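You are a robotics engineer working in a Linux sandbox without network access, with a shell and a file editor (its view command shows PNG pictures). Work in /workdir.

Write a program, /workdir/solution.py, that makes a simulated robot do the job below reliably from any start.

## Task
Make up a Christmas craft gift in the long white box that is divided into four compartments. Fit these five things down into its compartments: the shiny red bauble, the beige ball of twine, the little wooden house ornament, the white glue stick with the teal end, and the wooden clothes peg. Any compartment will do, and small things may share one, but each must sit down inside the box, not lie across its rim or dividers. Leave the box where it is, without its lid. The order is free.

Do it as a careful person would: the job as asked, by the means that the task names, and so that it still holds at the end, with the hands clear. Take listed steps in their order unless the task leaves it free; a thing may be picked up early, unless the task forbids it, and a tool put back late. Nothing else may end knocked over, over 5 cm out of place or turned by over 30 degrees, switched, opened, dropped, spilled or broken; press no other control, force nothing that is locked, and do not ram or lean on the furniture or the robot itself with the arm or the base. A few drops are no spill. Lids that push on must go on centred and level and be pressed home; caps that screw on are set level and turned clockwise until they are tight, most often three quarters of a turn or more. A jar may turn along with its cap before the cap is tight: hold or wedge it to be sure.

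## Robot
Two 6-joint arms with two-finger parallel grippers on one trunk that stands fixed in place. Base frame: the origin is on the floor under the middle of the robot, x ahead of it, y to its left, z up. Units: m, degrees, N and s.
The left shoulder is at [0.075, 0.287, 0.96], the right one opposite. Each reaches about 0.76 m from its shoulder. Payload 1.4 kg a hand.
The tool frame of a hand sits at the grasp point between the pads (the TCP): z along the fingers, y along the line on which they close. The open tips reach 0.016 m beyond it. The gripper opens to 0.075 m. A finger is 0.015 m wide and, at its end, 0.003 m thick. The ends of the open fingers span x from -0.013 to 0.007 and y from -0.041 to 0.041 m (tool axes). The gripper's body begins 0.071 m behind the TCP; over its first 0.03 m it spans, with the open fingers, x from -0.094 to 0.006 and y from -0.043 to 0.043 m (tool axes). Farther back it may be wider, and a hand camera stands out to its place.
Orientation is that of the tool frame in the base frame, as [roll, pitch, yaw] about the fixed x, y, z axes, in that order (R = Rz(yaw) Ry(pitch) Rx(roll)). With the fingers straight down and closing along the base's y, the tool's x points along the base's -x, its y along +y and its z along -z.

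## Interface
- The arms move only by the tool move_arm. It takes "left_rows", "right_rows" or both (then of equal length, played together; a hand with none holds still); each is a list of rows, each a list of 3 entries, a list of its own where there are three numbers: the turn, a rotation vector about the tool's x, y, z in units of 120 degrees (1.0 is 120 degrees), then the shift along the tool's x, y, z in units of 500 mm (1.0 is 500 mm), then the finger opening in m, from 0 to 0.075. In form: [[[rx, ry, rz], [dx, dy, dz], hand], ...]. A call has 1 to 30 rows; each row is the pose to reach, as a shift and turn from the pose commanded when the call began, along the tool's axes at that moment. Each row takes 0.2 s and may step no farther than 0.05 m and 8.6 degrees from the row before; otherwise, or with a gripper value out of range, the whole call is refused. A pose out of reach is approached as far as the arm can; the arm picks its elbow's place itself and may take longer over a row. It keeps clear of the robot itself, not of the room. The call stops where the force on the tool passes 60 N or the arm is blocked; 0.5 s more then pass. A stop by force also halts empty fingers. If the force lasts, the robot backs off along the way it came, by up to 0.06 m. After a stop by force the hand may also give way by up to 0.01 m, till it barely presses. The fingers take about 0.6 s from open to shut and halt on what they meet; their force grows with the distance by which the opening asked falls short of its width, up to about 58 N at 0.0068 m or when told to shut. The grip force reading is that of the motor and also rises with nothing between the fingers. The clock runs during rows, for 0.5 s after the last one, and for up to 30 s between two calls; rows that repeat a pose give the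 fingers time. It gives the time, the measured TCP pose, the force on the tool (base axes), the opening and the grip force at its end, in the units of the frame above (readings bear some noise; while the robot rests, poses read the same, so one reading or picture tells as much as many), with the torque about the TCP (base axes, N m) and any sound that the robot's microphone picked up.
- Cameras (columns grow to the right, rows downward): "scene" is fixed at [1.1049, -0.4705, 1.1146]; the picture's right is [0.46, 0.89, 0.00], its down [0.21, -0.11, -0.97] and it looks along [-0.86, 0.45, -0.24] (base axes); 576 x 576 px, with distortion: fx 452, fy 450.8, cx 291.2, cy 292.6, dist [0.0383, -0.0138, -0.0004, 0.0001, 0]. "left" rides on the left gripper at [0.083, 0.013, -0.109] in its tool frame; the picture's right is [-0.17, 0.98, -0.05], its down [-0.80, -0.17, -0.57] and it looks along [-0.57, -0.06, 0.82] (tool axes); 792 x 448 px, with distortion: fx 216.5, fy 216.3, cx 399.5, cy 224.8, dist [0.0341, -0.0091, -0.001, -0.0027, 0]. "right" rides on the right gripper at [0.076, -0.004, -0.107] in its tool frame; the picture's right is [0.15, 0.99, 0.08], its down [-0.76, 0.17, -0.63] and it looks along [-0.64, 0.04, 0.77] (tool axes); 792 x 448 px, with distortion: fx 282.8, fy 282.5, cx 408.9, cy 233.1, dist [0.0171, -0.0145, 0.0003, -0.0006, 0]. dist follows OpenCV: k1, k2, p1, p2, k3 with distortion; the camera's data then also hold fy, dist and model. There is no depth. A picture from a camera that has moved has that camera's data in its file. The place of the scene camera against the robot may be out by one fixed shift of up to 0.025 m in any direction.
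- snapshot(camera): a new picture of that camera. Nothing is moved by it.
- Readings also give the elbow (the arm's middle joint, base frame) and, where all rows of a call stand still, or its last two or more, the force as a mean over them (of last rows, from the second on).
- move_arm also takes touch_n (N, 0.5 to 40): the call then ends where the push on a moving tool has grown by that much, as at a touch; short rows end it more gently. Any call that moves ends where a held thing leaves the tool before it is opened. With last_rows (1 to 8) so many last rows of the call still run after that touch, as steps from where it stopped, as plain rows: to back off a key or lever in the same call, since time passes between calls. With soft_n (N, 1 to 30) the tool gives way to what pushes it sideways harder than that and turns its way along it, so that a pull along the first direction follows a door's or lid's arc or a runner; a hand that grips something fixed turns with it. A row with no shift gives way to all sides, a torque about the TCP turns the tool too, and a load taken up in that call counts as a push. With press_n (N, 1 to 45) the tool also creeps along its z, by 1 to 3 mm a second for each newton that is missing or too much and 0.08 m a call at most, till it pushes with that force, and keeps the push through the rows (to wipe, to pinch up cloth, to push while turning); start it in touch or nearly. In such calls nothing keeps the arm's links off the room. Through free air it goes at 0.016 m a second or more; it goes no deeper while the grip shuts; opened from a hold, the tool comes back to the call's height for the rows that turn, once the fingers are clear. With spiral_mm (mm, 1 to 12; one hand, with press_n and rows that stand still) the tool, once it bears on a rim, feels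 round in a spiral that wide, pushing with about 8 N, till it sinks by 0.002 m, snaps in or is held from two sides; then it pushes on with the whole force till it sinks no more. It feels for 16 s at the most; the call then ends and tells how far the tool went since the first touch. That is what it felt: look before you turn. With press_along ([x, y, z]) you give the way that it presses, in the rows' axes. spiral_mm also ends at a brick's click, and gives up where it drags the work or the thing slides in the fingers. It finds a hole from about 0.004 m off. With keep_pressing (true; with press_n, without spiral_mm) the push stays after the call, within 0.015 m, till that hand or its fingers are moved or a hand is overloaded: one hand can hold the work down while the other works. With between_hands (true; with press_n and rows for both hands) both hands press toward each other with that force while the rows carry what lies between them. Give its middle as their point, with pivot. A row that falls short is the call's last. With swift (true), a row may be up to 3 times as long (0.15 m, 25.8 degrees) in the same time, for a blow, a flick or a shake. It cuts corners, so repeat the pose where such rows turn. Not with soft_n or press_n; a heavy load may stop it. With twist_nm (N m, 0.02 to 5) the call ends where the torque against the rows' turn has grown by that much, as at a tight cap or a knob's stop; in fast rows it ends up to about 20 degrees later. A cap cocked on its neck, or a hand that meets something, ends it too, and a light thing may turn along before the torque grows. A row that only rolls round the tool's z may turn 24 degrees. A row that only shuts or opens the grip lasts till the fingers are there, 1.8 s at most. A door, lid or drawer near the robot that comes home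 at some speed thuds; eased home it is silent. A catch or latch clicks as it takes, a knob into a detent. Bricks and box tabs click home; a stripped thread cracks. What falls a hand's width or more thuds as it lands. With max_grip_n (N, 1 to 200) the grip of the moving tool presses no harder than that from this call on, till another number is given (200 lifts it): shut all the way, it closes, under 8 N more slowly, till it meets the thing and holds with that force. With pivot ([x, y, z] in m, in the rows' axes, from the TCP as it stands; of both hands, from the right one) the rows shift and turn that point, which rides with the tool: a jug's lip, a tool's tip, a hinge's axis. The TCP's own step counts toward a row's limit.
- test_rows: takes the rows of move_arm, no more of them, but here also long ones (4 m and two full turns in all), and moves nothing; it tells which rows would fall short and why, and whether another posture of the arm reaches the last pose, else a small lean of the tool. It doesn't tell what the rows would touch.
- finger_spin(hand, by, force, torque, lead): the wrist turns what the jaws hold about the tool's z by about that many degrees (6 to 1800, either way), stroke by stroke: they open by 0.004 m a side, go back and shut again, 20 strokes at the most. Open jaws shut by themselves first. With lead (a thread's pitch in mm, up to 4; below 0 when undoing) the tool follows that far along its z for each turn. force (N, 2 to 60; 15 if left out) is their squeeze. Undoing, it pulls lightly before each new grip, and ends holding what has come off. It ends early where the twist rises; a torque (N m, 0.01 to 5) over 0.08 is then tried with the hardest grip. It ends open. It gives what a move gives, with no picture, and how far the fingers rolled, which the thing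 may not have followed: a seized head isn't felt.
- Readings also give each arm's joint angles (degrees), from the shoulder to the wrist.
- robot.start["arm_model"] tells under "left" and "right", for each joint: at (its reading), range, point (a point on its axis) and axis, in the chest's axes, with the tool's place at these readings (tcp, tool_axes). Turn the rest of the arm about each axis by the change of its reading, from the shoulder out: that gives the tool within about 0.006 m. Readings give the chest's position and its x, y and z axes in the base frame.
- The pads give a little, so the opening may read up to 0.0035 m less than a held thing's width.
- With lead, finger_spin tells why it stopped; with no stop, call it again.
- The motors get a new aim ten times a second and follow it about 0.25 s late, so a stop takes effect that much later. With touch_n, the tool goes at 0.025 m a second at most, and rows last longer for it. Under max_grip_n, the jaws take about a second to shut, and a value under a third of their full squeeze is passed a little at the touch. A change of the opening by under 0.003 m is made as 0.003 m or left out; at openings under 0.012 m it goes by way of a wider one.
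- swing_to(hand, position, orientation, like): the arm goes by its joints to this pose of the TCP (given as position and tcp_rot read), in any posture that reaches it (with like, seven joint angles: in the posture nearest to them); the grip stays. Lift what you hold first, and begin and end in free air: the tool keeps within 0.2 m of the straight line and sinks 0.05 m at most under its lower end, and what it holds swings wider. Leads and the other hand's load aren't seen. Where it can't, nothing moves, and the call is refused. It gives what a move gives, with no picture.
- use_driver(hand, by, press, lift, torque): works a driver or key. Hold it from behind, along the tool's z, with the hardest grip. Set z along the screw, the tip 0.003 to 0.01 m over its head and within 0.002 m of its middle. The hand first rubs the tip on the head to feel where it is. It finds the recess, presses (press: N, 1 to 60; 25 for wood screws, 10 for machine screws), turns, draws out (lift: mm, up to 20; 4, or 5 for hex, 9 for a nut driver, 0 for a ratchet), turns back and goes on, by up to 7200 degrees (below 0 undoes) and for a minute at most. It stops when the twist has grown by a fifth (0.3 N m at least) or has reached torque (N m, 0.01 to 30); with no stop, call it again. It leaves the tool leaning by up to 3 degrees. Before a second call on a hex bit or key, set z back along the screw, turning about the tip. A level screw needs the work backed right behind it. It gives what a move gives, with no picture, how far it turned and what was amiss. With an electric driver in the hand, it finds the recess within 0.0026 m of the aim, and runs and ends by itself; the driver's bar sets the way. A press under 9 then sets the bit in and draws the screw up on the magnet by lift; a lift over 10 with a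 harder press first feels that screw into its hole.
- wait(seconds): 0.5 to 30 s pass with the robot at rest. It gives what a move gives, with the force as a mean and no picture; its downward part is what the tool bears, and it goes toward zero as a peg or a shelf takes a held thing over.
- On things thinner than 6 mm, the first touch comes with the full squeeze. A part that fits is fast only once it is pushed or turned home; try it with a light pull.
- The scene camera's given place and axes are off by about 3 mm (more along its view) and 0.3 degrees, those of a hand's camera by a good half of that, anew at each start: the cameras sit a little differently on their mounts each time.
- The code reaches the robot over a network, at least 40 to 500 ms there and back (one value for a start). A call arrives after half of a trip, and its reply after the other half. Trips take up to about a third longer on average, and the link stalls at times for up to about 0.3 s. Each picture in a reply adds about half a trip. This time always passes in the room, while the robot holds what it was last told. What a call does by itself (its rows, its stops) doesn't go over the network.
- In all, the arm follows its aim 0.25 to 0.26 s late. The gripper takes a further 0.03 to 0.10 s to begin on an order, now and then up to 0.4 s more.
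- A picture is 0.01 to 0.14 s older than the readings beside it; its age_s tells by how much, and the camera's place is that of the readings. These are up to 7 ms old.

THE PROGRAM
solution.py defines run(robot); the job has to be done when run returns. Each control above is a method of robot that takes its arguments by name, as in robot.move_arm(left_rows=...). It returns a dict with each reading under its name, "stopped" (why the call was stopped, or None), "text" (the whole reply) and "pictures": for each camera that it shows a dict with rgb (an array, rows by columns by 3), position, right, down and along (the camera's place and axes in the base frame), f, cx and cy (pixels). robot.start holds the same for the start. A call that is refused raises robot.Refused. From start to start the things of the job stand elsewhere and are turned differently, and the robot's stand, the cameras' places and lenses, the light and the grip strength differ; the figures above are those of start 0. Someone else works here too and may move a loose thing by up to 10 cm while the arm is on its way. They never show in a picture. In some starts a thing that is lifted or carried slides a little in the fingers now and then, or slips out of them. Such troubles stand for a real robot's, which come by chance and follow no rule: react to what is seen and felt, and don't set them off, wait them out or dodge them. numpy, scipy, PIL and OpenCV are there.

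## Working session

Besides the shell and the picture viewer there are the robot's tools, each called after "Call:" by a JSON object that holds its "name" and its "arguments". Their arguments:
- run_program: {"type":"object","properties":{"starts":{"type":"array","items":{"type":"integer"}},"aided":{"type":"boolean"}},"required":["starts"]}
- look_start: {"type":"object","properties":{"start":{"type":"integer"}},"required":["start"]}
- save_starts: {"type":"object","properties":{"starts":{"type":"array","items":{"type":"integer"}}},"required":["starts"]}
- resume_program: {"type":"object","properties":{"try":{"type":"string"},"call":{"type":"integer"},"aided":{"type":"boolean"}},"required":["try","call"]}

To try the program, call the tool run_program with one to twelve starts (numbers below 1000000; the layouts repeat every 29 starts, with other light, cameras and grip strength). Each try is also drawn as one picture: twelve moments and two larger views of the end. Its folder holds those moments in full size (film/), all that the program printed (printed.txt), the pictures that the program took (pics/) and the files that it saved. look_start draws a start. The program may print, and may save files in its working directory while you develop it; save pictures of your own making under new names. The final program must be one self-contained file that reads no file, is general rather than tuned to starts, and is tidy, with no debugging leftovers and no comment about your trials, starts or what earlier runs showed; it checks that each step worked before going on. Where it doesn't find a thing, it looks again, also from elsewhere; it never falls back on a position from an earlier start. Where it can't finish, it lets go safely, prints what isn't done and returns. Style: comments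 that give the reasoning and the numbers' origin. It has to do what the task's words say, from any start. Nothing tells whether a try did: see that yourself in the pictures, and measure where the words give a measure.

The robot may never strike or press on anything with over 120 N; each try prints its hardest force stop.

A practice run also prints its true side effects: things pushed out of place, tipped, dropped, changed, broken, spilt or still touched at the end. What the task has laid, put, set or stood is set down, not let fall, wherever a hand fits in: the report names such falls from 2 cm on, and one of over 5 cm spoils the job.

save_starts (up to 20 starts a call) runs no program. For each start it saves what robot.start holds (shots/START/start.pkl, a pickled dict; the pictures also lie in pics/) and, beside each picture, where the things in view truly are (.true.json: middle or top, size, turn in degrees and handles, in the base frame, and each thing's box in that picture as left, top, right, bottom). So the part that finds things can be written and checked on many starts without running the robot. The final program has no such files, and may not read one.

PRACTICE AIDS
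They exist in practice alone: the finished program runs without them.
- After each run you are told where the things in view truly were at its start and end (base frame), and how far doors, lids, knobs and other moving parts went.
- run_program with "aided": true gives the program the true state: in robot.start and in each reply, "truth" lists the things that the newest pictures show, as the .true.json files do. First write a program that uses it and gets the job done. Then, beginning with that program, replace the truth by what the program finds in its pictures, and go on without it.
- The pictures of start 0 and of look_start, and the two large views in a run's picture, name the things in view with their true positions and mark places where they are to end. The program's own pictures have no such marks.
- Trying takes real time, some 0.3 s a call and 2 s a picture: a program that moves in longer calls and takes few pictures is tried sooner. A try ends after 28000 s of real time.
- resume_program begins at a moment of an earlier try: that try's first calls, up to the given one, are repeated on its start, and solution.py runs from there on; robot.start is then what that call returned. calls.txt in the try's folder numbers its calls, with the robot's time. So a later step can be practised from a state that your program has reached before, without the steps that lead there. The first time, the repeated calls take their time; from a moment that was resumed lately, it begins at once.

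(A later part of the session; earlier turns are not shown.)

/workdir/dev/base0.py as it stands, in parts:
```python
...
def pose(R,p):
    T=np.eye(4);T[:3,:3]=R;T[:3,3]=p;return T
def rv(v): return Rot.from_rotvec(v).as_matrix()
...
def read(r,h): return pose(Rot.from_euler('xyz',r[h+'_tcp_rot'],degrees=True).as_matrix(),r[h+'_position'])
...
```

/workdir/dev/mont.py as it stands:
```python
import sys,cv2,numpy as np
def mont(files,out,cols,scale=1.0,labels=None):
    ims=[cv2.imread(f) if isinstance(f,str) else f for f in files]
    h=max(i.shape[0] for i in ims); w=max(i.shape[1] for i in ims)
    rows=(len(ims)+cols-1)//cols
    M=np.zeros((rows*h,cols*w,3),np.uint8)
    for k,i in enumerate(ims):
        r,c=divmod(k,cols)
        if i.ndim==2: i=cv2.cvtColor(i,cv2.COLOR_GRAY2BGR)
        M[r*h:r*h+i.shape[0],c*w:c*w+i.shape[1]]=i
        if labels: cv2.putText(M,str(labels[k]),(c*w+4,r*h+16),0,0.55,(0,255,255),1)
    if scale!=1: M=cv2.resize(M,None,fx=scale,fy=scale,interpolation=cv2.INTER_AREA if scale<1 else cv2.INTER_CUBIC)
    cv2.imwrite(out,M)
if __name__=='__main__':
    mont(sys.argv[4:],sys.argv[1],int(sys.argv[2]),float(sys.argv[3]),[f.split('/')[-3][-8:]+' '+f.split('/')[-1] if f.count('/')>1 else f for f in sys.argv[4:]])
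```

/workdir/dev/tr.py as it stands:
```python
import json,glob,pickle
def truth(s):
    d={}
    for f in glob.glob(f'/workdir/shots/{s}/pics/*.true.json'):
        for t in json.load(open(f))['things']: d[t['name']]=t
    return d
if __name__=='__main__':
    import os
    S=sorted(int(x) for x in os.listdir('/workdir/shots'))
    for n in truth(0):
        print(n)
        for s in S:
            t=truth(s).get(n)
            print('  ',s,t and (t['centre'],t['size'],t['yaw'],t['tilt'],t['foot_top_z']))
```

View /workdir/dev/m1.png

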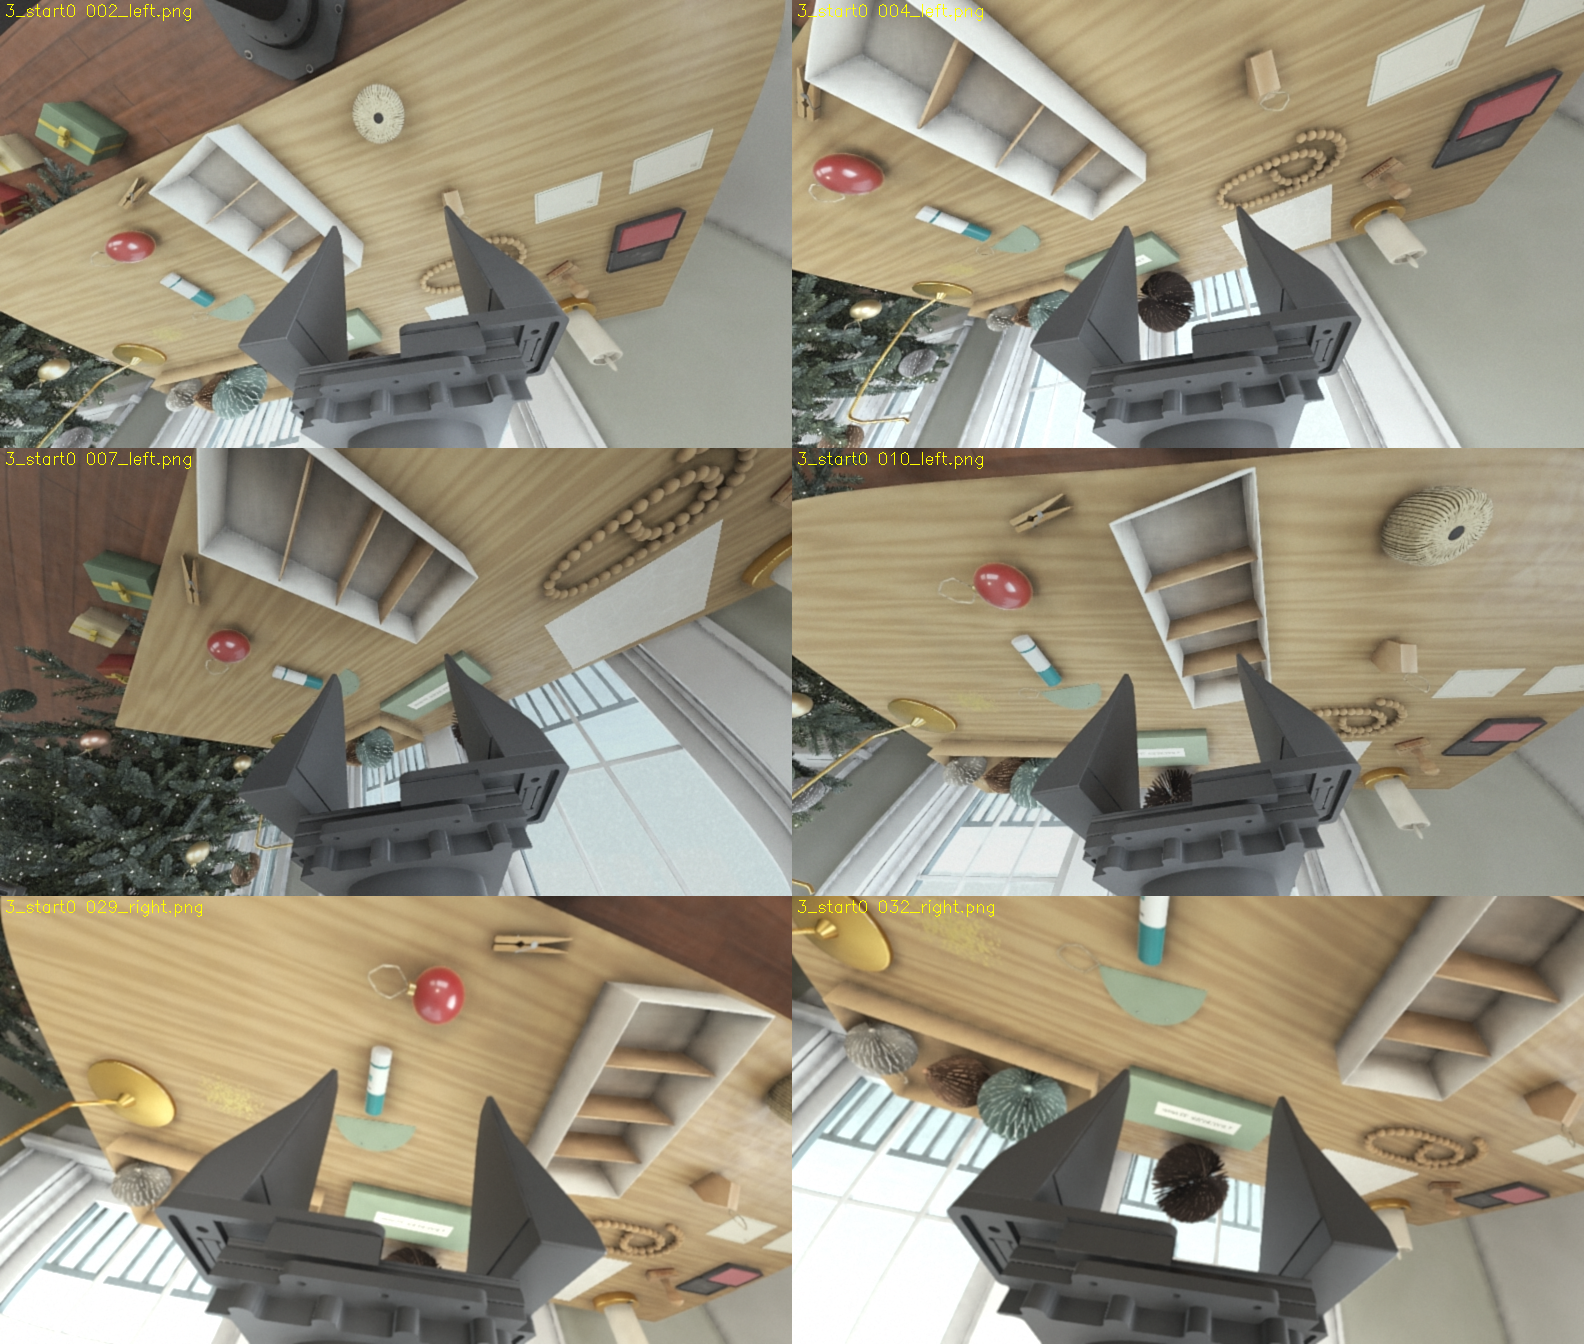

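```bash
cd /workdir; cat > dev/grip.py <<'E'
import sys; sys.path.insert(0,'dev')
from base0 import *
from mont import mont
def proj(p,X):
    R=np.array([p['right'],p['down'],p['along']]); c=(X-p['position'])@R.T
    x,y=c[...,0]/c[...,2],c[...,1]/c[...,2]; k1,k2,p1,p2,_=p['dist']; r=x*x+y*y; g=1+k1*r+k2*r*r
    return np.stack([p['f']*(x*g+2*p1*x*y+p2*(r+2*x*x))+p['cx'],p['fy']*(y*g+p1*(r+2*y*y)+2*p2*x*y)+p['cy']],-1)
C=[]
for s in range(40):
    d=pickle.load(open(f'shots/{s}/start.pkl','rb')); p=d['pictures']['scene']
    for h in ('left','right'):
        T=read(d,h); c=T[:3,:3].T@(p['position']-T[:3,3])-[0,0,-0.05]
        uv=proj(p,T[:3,3]+[0,0,.05])
        if 60<uv[0]<516 and 40<uv[1]<530: C.append((s,h,c,p,T))
side=sorted(C,key=lambda a:abs(a[2][0])/np.linalg.norm(a[2])+np.linalg.norm(a[2])*0.5)[:3]
front=sorted(C,key=lambda a:abs(a[2][1])/np.linalg.norm(a[2]))[:3]
ims=[];L=[]
for k,(s,h,c,p,T) in enumerate(side+front):
    u,v=np.meshgrid(np.arange(-130,130,0.5)*1e-3,np.arange(-230,50,0.5)*1e-3)
    X=np.stack([u,0*u+np.sign(c[1])*0.0375,v],-1) if k<3 else np.stack([0*u,u,v],-1)
    m=proj(p,X@T[:3,:3].T+T[:3,3]).astype(np.float32)
    im=cv2.remap(p['rgb'][...,::-1].copy(),m[...,0],m[...,1],cv2.INTER_CUBIC)
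    im=(255*(im/255.)**0.7).astype(np.uint8)
    im[20::40,::4]=(0,255,0); im[::4,20::40]=(0,255,0)
    cv2.circle(im,(260,460),4,(0,0,255),-1)
    ims.append(im);L.append(f'{s} {h} {np.round(c,2)}')
mont(ims,'dev/m1.png',3,1,L)
E
python3 dev/grip.py
```

```text
(no output)
```

View /workdir/dev/m1.png

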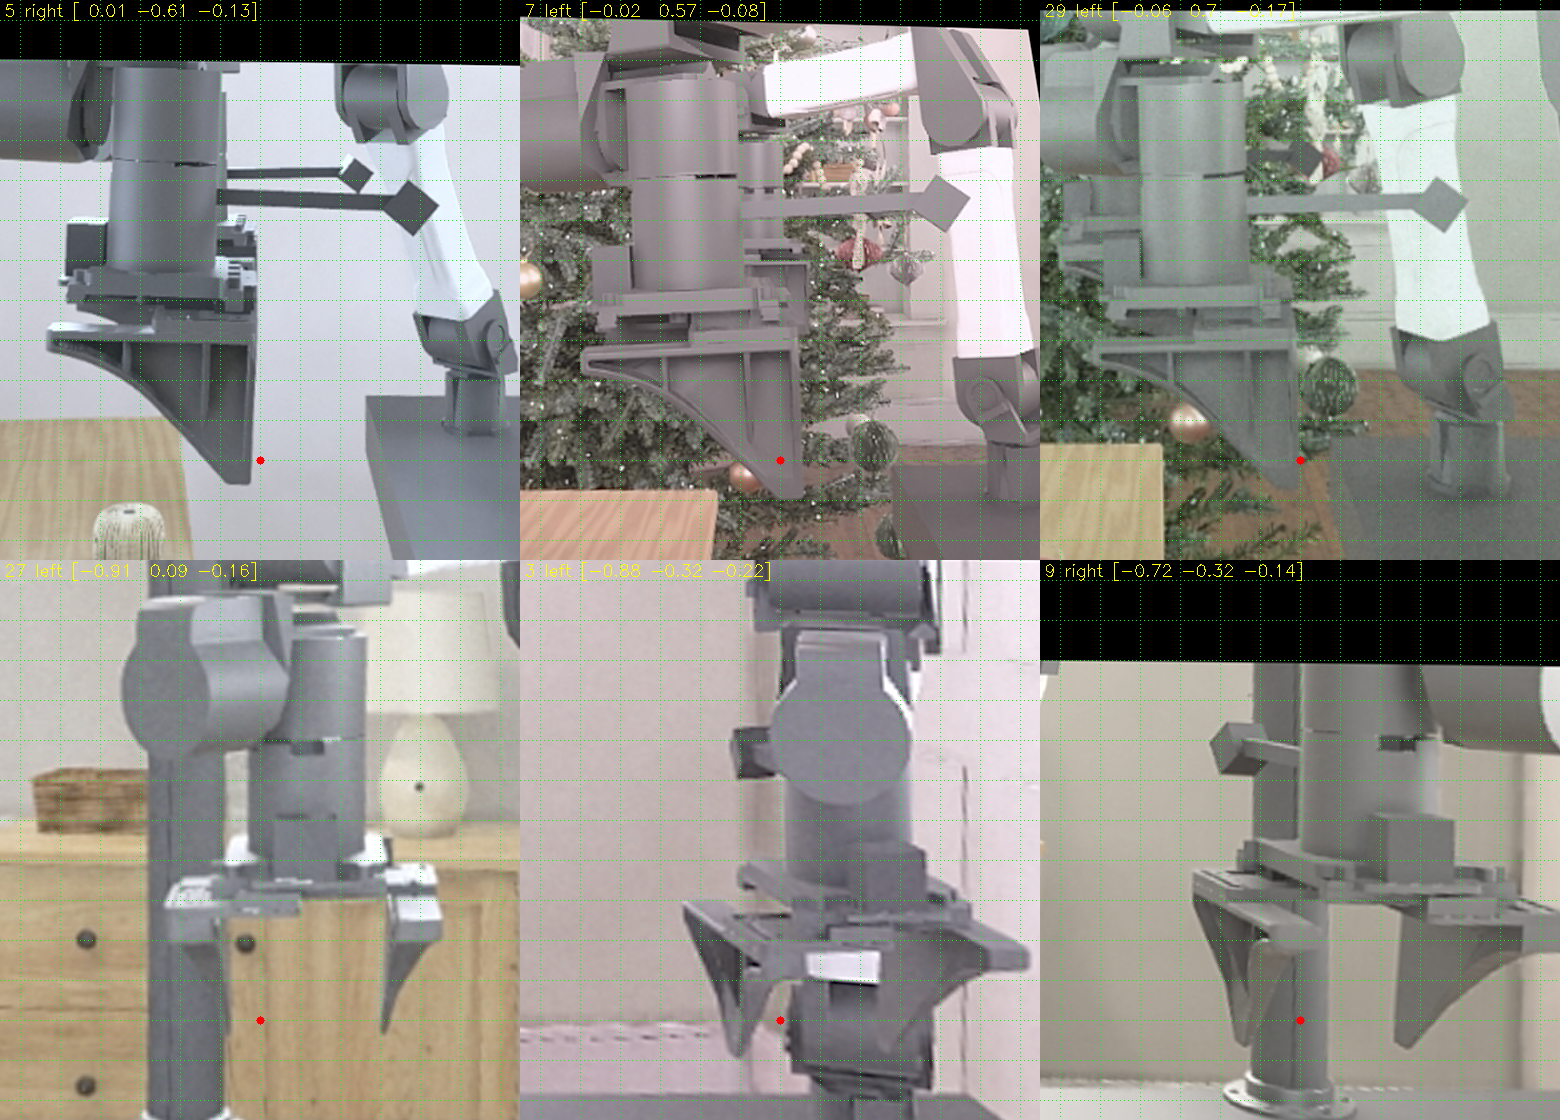

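```bash
cd /workdir; cat > dev/kin_check.py <<'E'
import sys; sys.path.insert(0,'dev')
from base0 import *
from scipy.optimize import least_squares
D=[]
st,log=pickle.load(open('runs/003_start0/log.pkl','rb'))
for l in log: D.append((l['h'],l['move']))
for s in range(40):
    d=pickle.load(open(f'shots/{s}/start.pkl','rb')); D+=[('left',d),('right',d)]
def fk(h,q,P):
    q=np.radians(np.delete(q,2)-[0,0,0,0,90,0])
    if h=='left': q=q*[-1,1,1,1,-1,-1]
    a=q[1];b=a+q[2]-np.radians(P[0]);c=q[1]+q[2]+q[3]
    Z=rv([0,0,q[0]]);R=Z@rv([0,c,0])@rv([q[4],0,0])@rv([0,0,q[5]])
    p=np.array([0.06,0.3 if h=='left' else -0.3,0.96])+Z@[0.02+P[1]*np.sin(a)+P[2]*np.sin(b)+P[3]*np.sin(c),0,P[1]*np.cos(a)+P[2]*np.cos(b)+P[3]*np.cos(c)]+R@[P[4],0,P[5]]
    return pose(R,p)
def res(P):
    return np.array([np.r_[(fk(h,r[h+'_joint angles'],P)-read(r,h))[:3,3]*1e3,Rot.from_matrix(fk(h,r[h+'_joint angles'],P)[:3,:3]@read(r,h)[:3,:3].T).as_rotvec(degrees=True)] for h,r in D])
P=[13.76,0.264,0.2523,0.074,0.044,0.1666]
print(np.abs(res(P)).max(0),res(P).std(0),res(P).mean(0))
r=least_squares(lambda P:res(P).ravel(),P,x_scale=[100,1,1,1,1,1]);print(r.x,res(r.x).std(0))
from grip import proj
from mont import mont
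ims=[]
for s,h in ((20,'left'),(13,'right'),(15,'left')):
    d=pickle.load(open(f'shots/{s}/start.pkl','rb'));p=d['pictures'][h];T=read(d,h)
    u,v=np.meshgrid(np.arange(-80,80,1/3)*1e-3,np.arange(-100,30,1/3)*1e-3)
    m=proj(p,np.stack([0*u+0.0065,u,v],-1)@T[:3,:3].T+T[:3,3]).astype(np.float32)
    im=cv2.remap(p['rgb'][...,::-1].copy(),m[...,0],m[...,1],cv2.INTER_CUBIC)
    im[::30,::3]=(0,255,0); im[::3,::30]=(0,255,0);cv2.circle(im,(240,300),4,(0,0,255),-1);ims.append(im)
mont(ims,'dev/m1.png',3)
E
python3 dev/kin_check.py
```

```text
[0.6803 0.5489 0.9022 0.1192 0.1226 0.1024] [0.2265 0.2083 0.2302 0.049  0.0553 0.0532] [ 0.0579 -0.0199 -0.3298  0.0026 -0.0002 -0.0009]
[13.8269  0.2639  0.2523  0.0738  0.044   0.1667] [0.2237 0.2019 0.2298 0.049  0.0553 0.0532]
```

View /workdir/dev/m1.png

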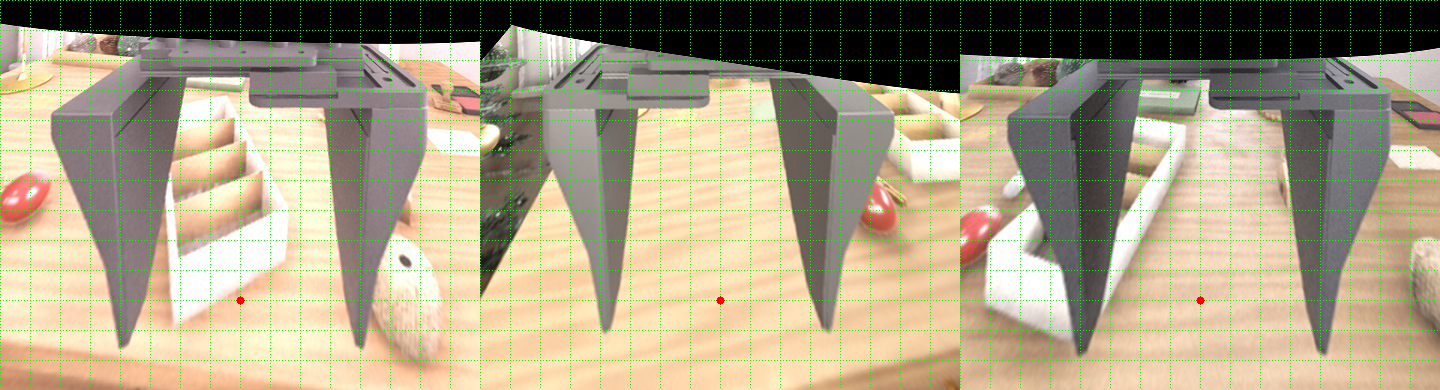

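```bash
cd /workdir; mkdir -p parts
cat > parts/10_kin.py <<'E'
import numpy as np
import cv2
from scipy.spatial.transform import Rotation

# ------------------------------------------------------------------ geometry

MM = 0.001
DEG = np.pi / 180
UP = np.array([0.0, 0.0, 1.0])


def turn(vector):
    """Rotation matrix (or a stack of them) of a rotation vector in radians."""
    return Rotation.from_rotvec(vector).as_matrix()


def turn_vector(matrix):
    return Rotation.from_matrix(matrix).as_rotvec()


def about(axis, angle):
    """Rotation about coordinate axis 0, 1 or 2; the angle may be an array."""
    angle = np.asarray(angle, float)
    i, j = (axis + 1) % 3, (axis + 2) % 3
    matrix = np.zeros(angle.shape + (3, 3))
    matrix[..., axis, axis] = 1
    matrix[..., i, i] = matrix[..., j, j] = np.cos(angle)
    matrix[..., j, i] = np.sin(angle)
    matrix[..., i, j] = -np.sin(angle)
    return matrix


def pose(rotation=np.eye(3), place=(0, 0, 0)):
    """A 4 x 4 pose, or a stack of them."""
    rotation, place = np.asarray(rotation, float), np.asarray(place, float)
    matrix = np.zeros(np.broadcast_shapes(rotation.shape[:-2], place.shape[:-1]) + (4, 4))
    matrix[..., :3, :3], matrix[..., :3, 3], matrix[..., 3, 3] = rotation, place, 1
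    return matrix


def inverse(matrix):
    back = np.swapaxes(matrix[..., :3, :3], -1, -2)
    return pose(back, -(back @ matrix[..., :3, 3:])[..., 0])


def apply(matrix, points):
    """Points (n, 3) moved by a pose, or by each pose of a stack."""
    return points @ np.swapaxes(matrix[..., :3, :3], -1, -2) + matrix[..., None, :3, 3]


def shifted(matrix, shift):
    return pose(matrix[..., :3, :3], matrix[..., :3, 3] + shift)


def twist(six):
    """The pose of a shift (first three numbers) and a rotation vector."""
    return pose(turn(six[..., 3:]), six[..., :3])


def untwist(matrix):
    return np.concatenate([matrix[..., :3, 3], turn_vector(matrix[..., :3, :3])], -1)


def norm(vectors):
    return np.linalg.norm(vectors, axis=-1)


def unit(vectors):
    return vectors / np.maximum(norm(vectors), 1e-9)[..., None]


def wrap(angle):
    return (angle + np.pi) % (2 * np.pi) - np.pi


# ---------------------------------------------------------------- kinematics
# Lengths and ranges are those of robot.start["arm_model"]. The six joints are
# kept in radians, in the right arm's sense, with the fifth at 0 when straight.

SIDE = {"left": 1, "right": -1}
SHOULDER_OUT, UPPER_ARM, FOREARM, WRIST_LINK = 0.02, 0.2639, 0.2523, 0.0738
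ELBOW_STRAIGHT = 13.83 * DEG
WRIST_TO_TCP = np.array([0.044, 0.0, 0.1667])
JOINT_LOW = np.array([-148, -88, 14, -88, -88, -118]) * DEG
JOINT_HIGH = np.array([148, 118, 175, 88, 88, 118]) * DEG


def arm_base(hand):
    return np.array([0.06, 0.3 * SIDE[hand], 0.96])


def read_joints(reply, hand):
    joints = (np.delete(reply[hand + "_joint angles"], 2) - [0, 0, 0, 0, 90, 0]) * DEG
    joints[[0, 4, 5]] *= -SIDE[hand]
    return joints


def forward(hand, joints):
    """Tool pose of joint angles (..., 6)."""
    q = np.moveaxis(np.asarray(joints), -1, 0)
    pitch = q[1] + q[2] + q[3]
    links = ((UPPER_ARM, q[1]), (FOREARM, q[1] + q[2] - ELBOW_STRAIGHT), (WRIST_LINK, pitch))
    out = SHOULDER_OUT + sum(length * np.sin(angle) for length, angle in links)
    up = sum(length * np.cos(angle) for length, angle in links)
    wrist = arm_base(hand) + np.stack([out * np.cos(q[0]), out * np.sin(q[0]), up], -1)
    rotation = about(2, q[0]) @ about(1, pitch) @ about(0, q[4]) @ about(2, q[5])
    return pose(rotation, wrist + rotation @ WRIST_TO_TCP)


def backward(hand, tool):
    """Elbow-up joint angles of tool poses (..., 4, 4). Beyond reach the elbow
    comes out straight, which joint_room reports as no room."""
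    rotation = tool[..., :3, :3]
    wrist = tool[..., :3, 3] - rotation @ WRIST_TO_TCP - arm_base(hand)
    heading = np.arctan2(wrist[..., 1], wrist[..., 0])
    rest = about(2, -heading) @ rotation
    pitch = np.arctan2(rest[..., 0, 2], rest[..., 2, 2]) % (2 * np.pi)
    side = -np.arcsin(np.clip(rest[..., 1, 2], -1, 1))
    roll = np.arctan2(rest[..., 1, 0], rest[..., 1, 1])
    out = norm(wrist[..., :2]) - SHOULDER_OUT - WRIST_LINK * np.sin(pitch)
    up = wrist[..., 2] - WRIST_LINK * np.cos(pitch)
    cosine = (out ** 2 + up ** 2 - UPPER_ARM ** 2 - FOREARM ** 2) / (2 * UPPER_ARM * FOREARM)
    bend = np.arccos(np.clip(cosine, -1, 1))
    shoulder = np.arctan2(out, up) - np.arctan2(FOREARM * np.sin(bend),
                                                UPPER_ARM + FOREARM * np.cos(bend))
    elbow = bend + ELBOW_STRAIGHT
    return np.stack([heading, shoulder, elbow, pitch - shoulder - elbow, side, roll], -1)


def joint_room(joints):
    """The angle by which the most cramped joint is short of its end."""
    return np.minimum(joints - JOINT_LOW, JOINT_HIGH - joints).min(-1)


E
cat > dev/collect.py <<'E'
import pickle
np.set_printoptions(precision=2,suppress=True,linewidth=200)
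def read(r,h): return pose(Rotation.from_euler('xyz',r[h+'_tcp_rot'],degrees=True).as_matrix(),r[h+'_position'])
class Arm:
    def __init__(s,robot,h):
        s.robot=robot;s.h=h;s.r=robot.start;s.q=backward(h,read(s.r,h));s.gap=0.075;s.log=[]
    def go(s,q,gap=None,hold=0,n=1,**kw):
        if gap is not None: s.gap=gap
        while True:
            T=forward(s.h,np.linspace(s.q,q,n+1)); d=untwist(inverse(T[:-1])@T[1:])
            if norm(d[:,:3]).max()<0.04 and norm(d[:,3:]).max()<8*DEG: break
            n+=1
        d=untwist(inverse(T[0])@T[1:]); rows=[[list(x[3:]/DEG/120),list(x[:3]/0.5),s.gap] for x in d]; rows+=rows[-1:]*hold
        before=backward(s.h,read(s.r,s.h))
        s.r=s.robot.move_arm(**{s.h+'_rows':rows},**kw)
        now=backward(s.h,read(s.r,s.h))
        print(s.h,'t',s.r['t'],'dcmd',(q-s.q)/DEG,'moved',(now-before)/DEG,'lag',(q-now)/DEG,'F',s.r[s.h+'_ft_force'],s.r['stopped'],[(k,v) for k,v in s.r.items() if 'hand' in k])
        s.q=q; s.log.append((q,s.r))
        return s.r
def tool(h,p,tilt,yaw):
    b=arm_base(h); a=np.arctan2(p[1]-b[1],p[0]-b[0])
    return pose(about(2,a)@about(1,np.pi-tilt*DEG)@about(2,a-yaw*DEG),p)
def reach(h,p,tilt,yaw):
    for t in range(tilt,70,2):
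        q=backward(h,tool(h,p,t,yaw))
        if joint_room(q)>2*DEG and q[2]>26*DEG: return q
def run(robot):
    tr={t['name']:t for t in robot.start['truth']}
    arms={h:Arm(robot,h) for h in SIDE}; log=[]
    rng=np.random.default_rng(int(robot.start['pictures']['scene']['f']*10))
    for h,a in arms.items(): a.go(reach(h,(0.26,0.45*SIDE[h],1.02),0,0))
    def shot(h,tag):
        s=robot.snapshot(camera=h); tr.update({t['name']:t for t in s['truth']})
        p=s['pictures'][h]; log.append(dict(h=h,tag=tag,cmd=arms[h].q,move={k:v for k,v in arms[h].r.items() if k not in('truth','text')},pic=p,truth=s['truth']))
    for h,a in arms.items():
        sg=SIDE[h]
        for p,t,y in (((0.33,0.25,1.02),0,-10),((0.46,0.24,1.0),5,-15),((0.39,0.07,1.0),0,0)):
            a.go(reach(h,(p[0],p[1]*sg,p[2]),t,y*sg),hold=1); shot(h,'survey')
        box=tr['divided bauble box']; z0=box['foot_top_z'][0]
        for name in (['ball of twine','wooden house ornament'] if sg>0 else ['boxed bauble','glue stick','clothes peg']):
            c=np.array(tr[name]['centre']); b=arm_base(h); az=np.arctan2(c[1]-b[1],c[0]-b[0])/DEG; y=az+rng.uniform(-80,80)
            hi=reach(h,(c[0]-0.02,c[1],z0+0.17),10,y); lo=reach(h,(c[0],c[1],z0+(0.125 if 'house' in name else 0.10)),15,y)
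            if hi is None or lo is None: continue
            a.go(hi,hold=1); shot(h,name+' hi')
            if forward(h,lo)[2,2]<-0.72:
                a.go(lo,hold=1); shot(h,name+' lo'); a.go(hi)
        ax=about(2,box['yaw']*DEG)[:,0]
        cs=sorted([np.array(box['centre'])+ax*k*0.0665 for k in(-1.5,-.5,.5,1.5)],key=lambda c:norm(c-arm_base(h)))
        for k,c in enumerate(cs[:2]):
            b=arm_base(h); az=np.arctan2(c[1]-b[1],c[0]-b[0])/DEG
            y=az+(box['yaw']+90*k-az+90)%180-90
            hi=reach(h,(c[0]-0.02,c[1],z0+0.17),10,y); lo=reach(h,(c[0],c[1],z0+0.11),20,y)
            if hi is None or lo is None: continue
            a.go(hi,gap=[0.06,0.025][k]); a.go(lo,hold=1); shot(h,'box')
            if k==0:
                for i in range(3): a.go(a.q+lo-backward(h,read(a.r,h)))
                shot(h,'box')
            a.go(hi)
        a.go(reach(h,(0.33,0.25*sg,1.02),0,-10*sg),gap=0.075,hold=1); shot(h,'again')
        a.go(reach(h,(0.26,0.45*sg,1.02),0,0))
    sc=robot.snapshot(camera='scene')
    pickle.dump(dict(start=robot.start,log=log,scene=sc,truth=tr,moves={h:[(q,{k:v for k,v in r.items() if k not in('truth','text')}) for q,r in a.log] for h,a in arms.items()}),open('log.pkl','wb'))
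E
cat parts/10_kin.py dev/collect.py > solution.py; python3 -c "
exec(open('solution.py').read())
q=np.random.uniform(JOINT_LOW*0.3+[0,.5,.5,0,0,0],JOINT_HIGH*.5,(1000,6)); print(abs(backward('left',forward('left',q))-q).max())"; df -h /workdir | tail -1
```

```text
4.107825191113079e-15
/dev/vda        252G  1.6G   80G   2% /
```

Call:
{"name": "run_program", "arguments": {"starts": [0,1], "aided": true}}

```text
start 0: the program ran to its end; ended at 102 s after 70 calls; force stops 0; side effects: none; picture: runs/004_start0/film.png
truly, at the start (base frame, m): boxed bauble middle [0.416, -0.256, 0.796], turned -89.0 degrees; divided bauble box middle [0.465, 0.026, 0.797], turned -166.0 degrees; ball of twine middle [0.371, 0.247, 0.794], turned -153.0 degrees; wooden house ornament middle [0.542, 0.308, 0.811], turned -156.0 degrees; glue stick middle [0.547, -0.267, 0.777], turned -83.0 degrees; clothes peg middle [0.346, -0.163, 0.769], turned -73.0 degrees
truly, at the end (base frame, m): boxed bauble middle [0.416, -0.256, 0.796], turned -89.0 degrees; divided bauble box middle [0.465, 0.026, 0.797], turned -166.0 degrees; ball of twine middle [0.371, 0.247, 0.794], turned -153.0 degrees; wooden house ornament middle [0.542, 0.308, 0.811], turned -156.0 degrees; glue stick middle [0.547, -0.267, 0.777], turned -83.0 degrees; clothes peg middle [0.346, -0.163, 0.769], turned -73.0 degrees; gift card middle [0.627, 0.511, 0.765], turned -89.0 degrees
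truly, parts that move: left table drawer slides from 0 (shut) to 320 (open) mm: 0 at the start, 0 to 0 on the way, 0 at the end; green fold-out ornament cover turns from 0 (shut) to 355 (open) degrees: -0 at the start, -0 to -0 on the way, -0 at the end; right table drawer slides from 0 (shut) to 320 (open) mm: 0 at the start, 0 to 0 on the way, 0 at the end

right t 74.1 dcmd [ 29.64 -45.39  67.25 -21.81   1.12 -44.15] moved [ 29.26 -43.88  65.19 -19.8    1.12 -44.35] lag [ 0.49 -0.61  0.5  -0.41  0.2   0.  ] F [3.2, 1.4, 0.7] None []
right t 76.2 dcmd [ -1.54   4.43  12.4  -21.8    0.55  -1.66] moved [ -0.78   3.44  12.75 -22.16   0.52  -1.33] lag [-0.27  0.38  0.14 -0.05  0.23 -0.32] F [0.8, 0.2, 3.0] None []
right t 78.2 dcmd [  1.54  -4.43 -12.4   21.8   -0.55   1.66] moved [  0.97  -3.67 -11.84  21.36  -0.17   0.81] lag [ 0.3  -0.38 -0.42  0.4  -0.15  0.53] F [2.1, 0.7, -1.0] None []
right t 80.7 dcmd [  9.83  27.62 -36.98   9.32  -1.6   69.75] moved [  9.99  26.76 -37.02   9.43  -1.36  69.99] lag [ 0.14  0.48 -0.37  0.29 -0.39  0.29] F [-6.0, -6.2, -1.9] None []
right t 82.2 dcmd [ -1.86  -3.73  20.61 -26.87  -0.51  -1.72] moved [ -1.55  -2.25  19.64 -26.16  -0.48  -1.27] lag [-0.16 -1.    0.6  -0.42 -0.43 -0.17] F [4.3, 4.6, 1.0] None []
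right t 83.9 dcmd [-0.16 -1.    0.6  -0.42 -0.43 -0.17] moved [-0.19 -1.12  0.57 -0.39 -0.59 -0.27] lag [-0.14 -0.89  0.63 -0.46 -0.27 -0.06] F [5.2, 3.6, 0.3] None []
right t 85.1 dcmd [ 0.03  0.12  0.03 -0.03  0.16  0.11] moved [ 0.    0.02  0.04 -0.06  0.    0.  ] lag [-0.11 -0.79  0.62 -0.43 -0.11  0.05] F [2.8, 1.8, 0.7] None []
right t 86.2 dcmd [ 0.03  0.1  -0.01  0.03  0.16  0.11] moved [-0.05  0.01  0.1   0.02  0.06  0.06] lag [-0.03 -0.71  0.51 -0.43 -0.    0.09] F [3.4, 3.6, 1.1] None []
right t 88.1 dcmd [  1.97   4.52 -21.23  27.3    0.62   1.68] moved [  1.74   2.7  -19.65  26.46   0.2    1.26] lag [ 0.2   1.12 -1.06  0.42  0.41  0.51] F [-5.6, -6.1, -4.7] None []
right t 91.4 dcmd [  3.64  12.04 -19.17   7.16   1.38 -86.48] moved [  3.67  12.78 -20.29   7.57   1.59 -85.82] lag [ 0.16  0.38  0.06  0.    0.19 -0.16] F [-7.6, -9.3, -3.6] None []
right t 93.0 dcmd [ -1.34  -6.09  25.81 -29.68   0.88  -1.57] moved [ -1.11  -4.54  25.2  -29.52   0.54  -1.61] lag [-0.06 -1.17  0.67 -0.16  0.53 -0.11] F [3.8, 4.6, 0.5] None []
right t 95.0 dcmd [  1.34   6.09 -25.81  29.68  -0.88   1.57] moved [  0.96   3.85 -23.97  28.49  -0.16   0.73] lag [ 0.32  1.07 -1.17  1.04 -0.19  0.72] F [-7.1, -9.1, -3.3] None []
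right t 98.5 dcmd [-36.37 -33.39  29.74  13.62  -0.83  57.7 ] moved [-36.22 -31.92  28.25  14.47  -0.82  57.86] lag [ 0.17 -0.4   0.32  0.19 -0.2   0.57] F [4.3, 1.4, 2.1] None []
right t 101.2 dcmd [-42.    -7.19   8.15  -0.96   0.   -32.  ] moved [-41.66  -7.11   7.79  -0.41   0.49 -31.26] lag [-0.17 -0.48  0.68 -0.36 -0.69 -0.17] F [3.2, -2.1, 1.3] None []

start 1: the program ran to its end; ended at 72 s after 70 calls; force stops 0; side effects: none; picture: runs/004_start1/film.png
truly, at the start (base frame, m): boxed bauble middle [0.481, -0.17, 0.797], turned -88.0 degrees; divided bauble box middle [0.449, 0.119, 0.799], turned -97.0 degrees; ball of twine middle [0.442, 0.364, 0.795], turned -64.0 degrees; wooden house ornament middle [0.622, 0.165, 0.812], turned -134.0 degrees; glue stick middle [0.625, -0.168, 0.778], turned -94.0 degrees; clothes peg middle [0.483, -0.095, 0.771], turned -166.0 degrees
truly, at the end (base frame, m): boxed bauble middle [0.481, -0.17, 0.797], turned -88.0 degrees; divided bauble box middle [0.449, 0.119, 0.799], turned -97.0 degrees; ball of twine middle [0.442, 0.364, 0.795], turned -64.0 degrees; wooden house ornament middle [0.622, 0.165, 0.812], turned -134.0 degrees; glue stick middle [0.625, -0.168, 0.778], turned -94.0 degrees; clothes peg middle [0.483, -0.095, 0.771], turned -166.0 degrees
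truly, parts that move: left table drawer slides from 0 (shut) to 320 (open) mm: 0 at the start, 0 to 0 on the way, 0 at the end; green fold-out ornament cover turns from 0 (shut) to 355 (open) degrees: -0 at the start, -0 to -0 on the way, -0 at the end; right table drawer slides from 0 (shut) to 320 (open) mm: 0 at the start, 0 to 0 on the way, 0 at the end
ne []
right t 52.1 dcmd [ 13.28 -19.39  31.88  -0.52   0.9  -13.35] moved [ 13.01 -18.18  29.51   0.91   0.45 -13.12] lag [ 0.45 -0.58 -0.28  0.16  0.33  0.08] F [8.6, 4.6, 1.7] None []
right t 53.3 dcmd [ -1.     1.15  14.61 -20.75  -0.37  -0.92] moved [ -0.29  -0.2   14.48 -20.29  -0.11  -0.54] lag [-0.27  0.77 -0.15 -0.29  0.07 -0.3 ] F [4.6, 3.1, 1.1] None []
right t 54.5 dcmd [  1.    -1.15 -14.61  20.75   0.37   0.92] moved [  0.4   -0.29 -13.79  19.8    0.07   0.13] lag [ 0.34 -0.09 -0.98  0.65  0.37  0.49] F [-5.9, -4.5, -3.0] None []
right t 57.8 dcmd [ 22.97  12.08 -21.33   9.24   1.4  -88.47] moved [ 23.12  11.48 -22.15   9.8    1.58 -87.68] lag [ 0.18  0.5  -0.16  0.09  0.18 -0.3 ] F [-8.6, -9.0, -4.2] None []
right t 59.0 dcmd [ -1.33  -9.06  30.89 -31.81   0.65  -1.5 ] moved [ -1.06  -7.13  29.8  -31.18   0.56  -1.56] lag [-0.09 -1.43  0.93 -0.54  0.27 -0.23] F [3.8, 5.4, 0.7] None []
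right t 59.8 dcmd [-0.09 -1.43  0.93 -0.54  0.27 -0.23] moved [-0.06 -1.51  1.   -0.5   0.31 -0.34] lag [-0.11 -1.34  0.87 -0.59  0.23 -0.13] F [0.3, 2.0, -1.5] None []
right t 60.7 dcmd [-0.02  0.09 -0.06 -0.05 -0.04  0.11] moved [ 0.01  0.03  0.   -0.03  0.    0.01] lag [-0.14 -1.28  0.81 -0.61  0.19 -0.03] F [2.7, 3.0, -1.5] None []
right t 61.5 dcmd [-0.03  0.06 -0.06 -0.02 -0.05  0.1 ] moved [-0.09 -0.1   0.05 -0.16 -0.04  0.05] lag [-0.09 -1.12  0.7  -0.47  0.18  0.01] F [4.0, 5.6, -0.7] None []
right t 62.6 dcmd [  1.47  10.34 -31.7   32.42  -0.84   1.53] moved [  1.07   7.9  -28.98  30.53  -0.4    1.31] lag [ 0.31  1.32 -2.03  1.43 -0.26  0.24] F [-7.2, -6.5, -2.4] None []
right t 65.5 dcmd [-2.72  5.7  -9.27 -4.41 -1.83 87.53] moved [ -2.37   6.42 -10.73  -3.44  -1.85  87.21] lag [-0.04  0.6  -0.56  0.46 -0.24  0.55] F [5.9, 7.4, 3.4] None []
right t 66.7 dcmd [ -1.38  -0.93  15.9  -16.97  -0.08  -1.34] moved [ -1.29   0.26  14.66 -16.09  -0.03  -0.68] lag [-0.13 -0.6   0.68 -0.41 -0.29 -0.12] F [2.7, 2.7, 1.6] None []
right t 67.7 dcmd [  1.38   0.93 -15.9   16.97   0.08   1.34] moved [  0.93  -0.33 -12.83  14.94  -0.03   0.93] lag [ 0.31  0.66 -2.39  1.61 -0.18  0.3 ] F [-4.7, -5.3, -2.8] None []
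right t 70.5 dcmd [-32.17 -45.48  51.34  12.1    1.24 -49.36] moved [-31.91 -44.63  49.8   12.37   0.96 -48.82] lag [ 0.06 -0.18 -0.86  1.34  0.1  -0.24] F [6.4, 2.2, 3.0] None []
right t 72.3 dcmd [-42.    -7.19   8.15  -0.96   0.   -32.  ] moved [-41.78  -6.68   6.5    0.46   0.32 -32.08] lag [-0.17 -0.69  0.79 -0.08 -0.22 -0.17] F [4.3, -1.3, 3.0] None []
```

```bash
cd /workdir; cat > dev/quiet.py <<'E'
import builtins
_LOG=open('log.txt','w',buffering=1)
def print(*a,**k): builtins.print(*a,file=_LOG,**k)
E
cat parts/10_kin.py dev/quiet.py dev/collect.py > solution.py
python3 - <<'E'
import sys,pickle; sys.path.insert(0,'dev')
from mont import mont
d=pickle.load(open('runs/004_start1/log.pkl','rb'))
L=[l for l in d['log'] if l['tag'].endswith('lo')]+[l for l in d['log'] if l['tag']=='box'][1::2]
mont([l['pic']['rgb'][...,::-1] for l in L],'dev/m1.png',2,1,[l['tag'] for l in L])
E
```

```text
(no output)
```

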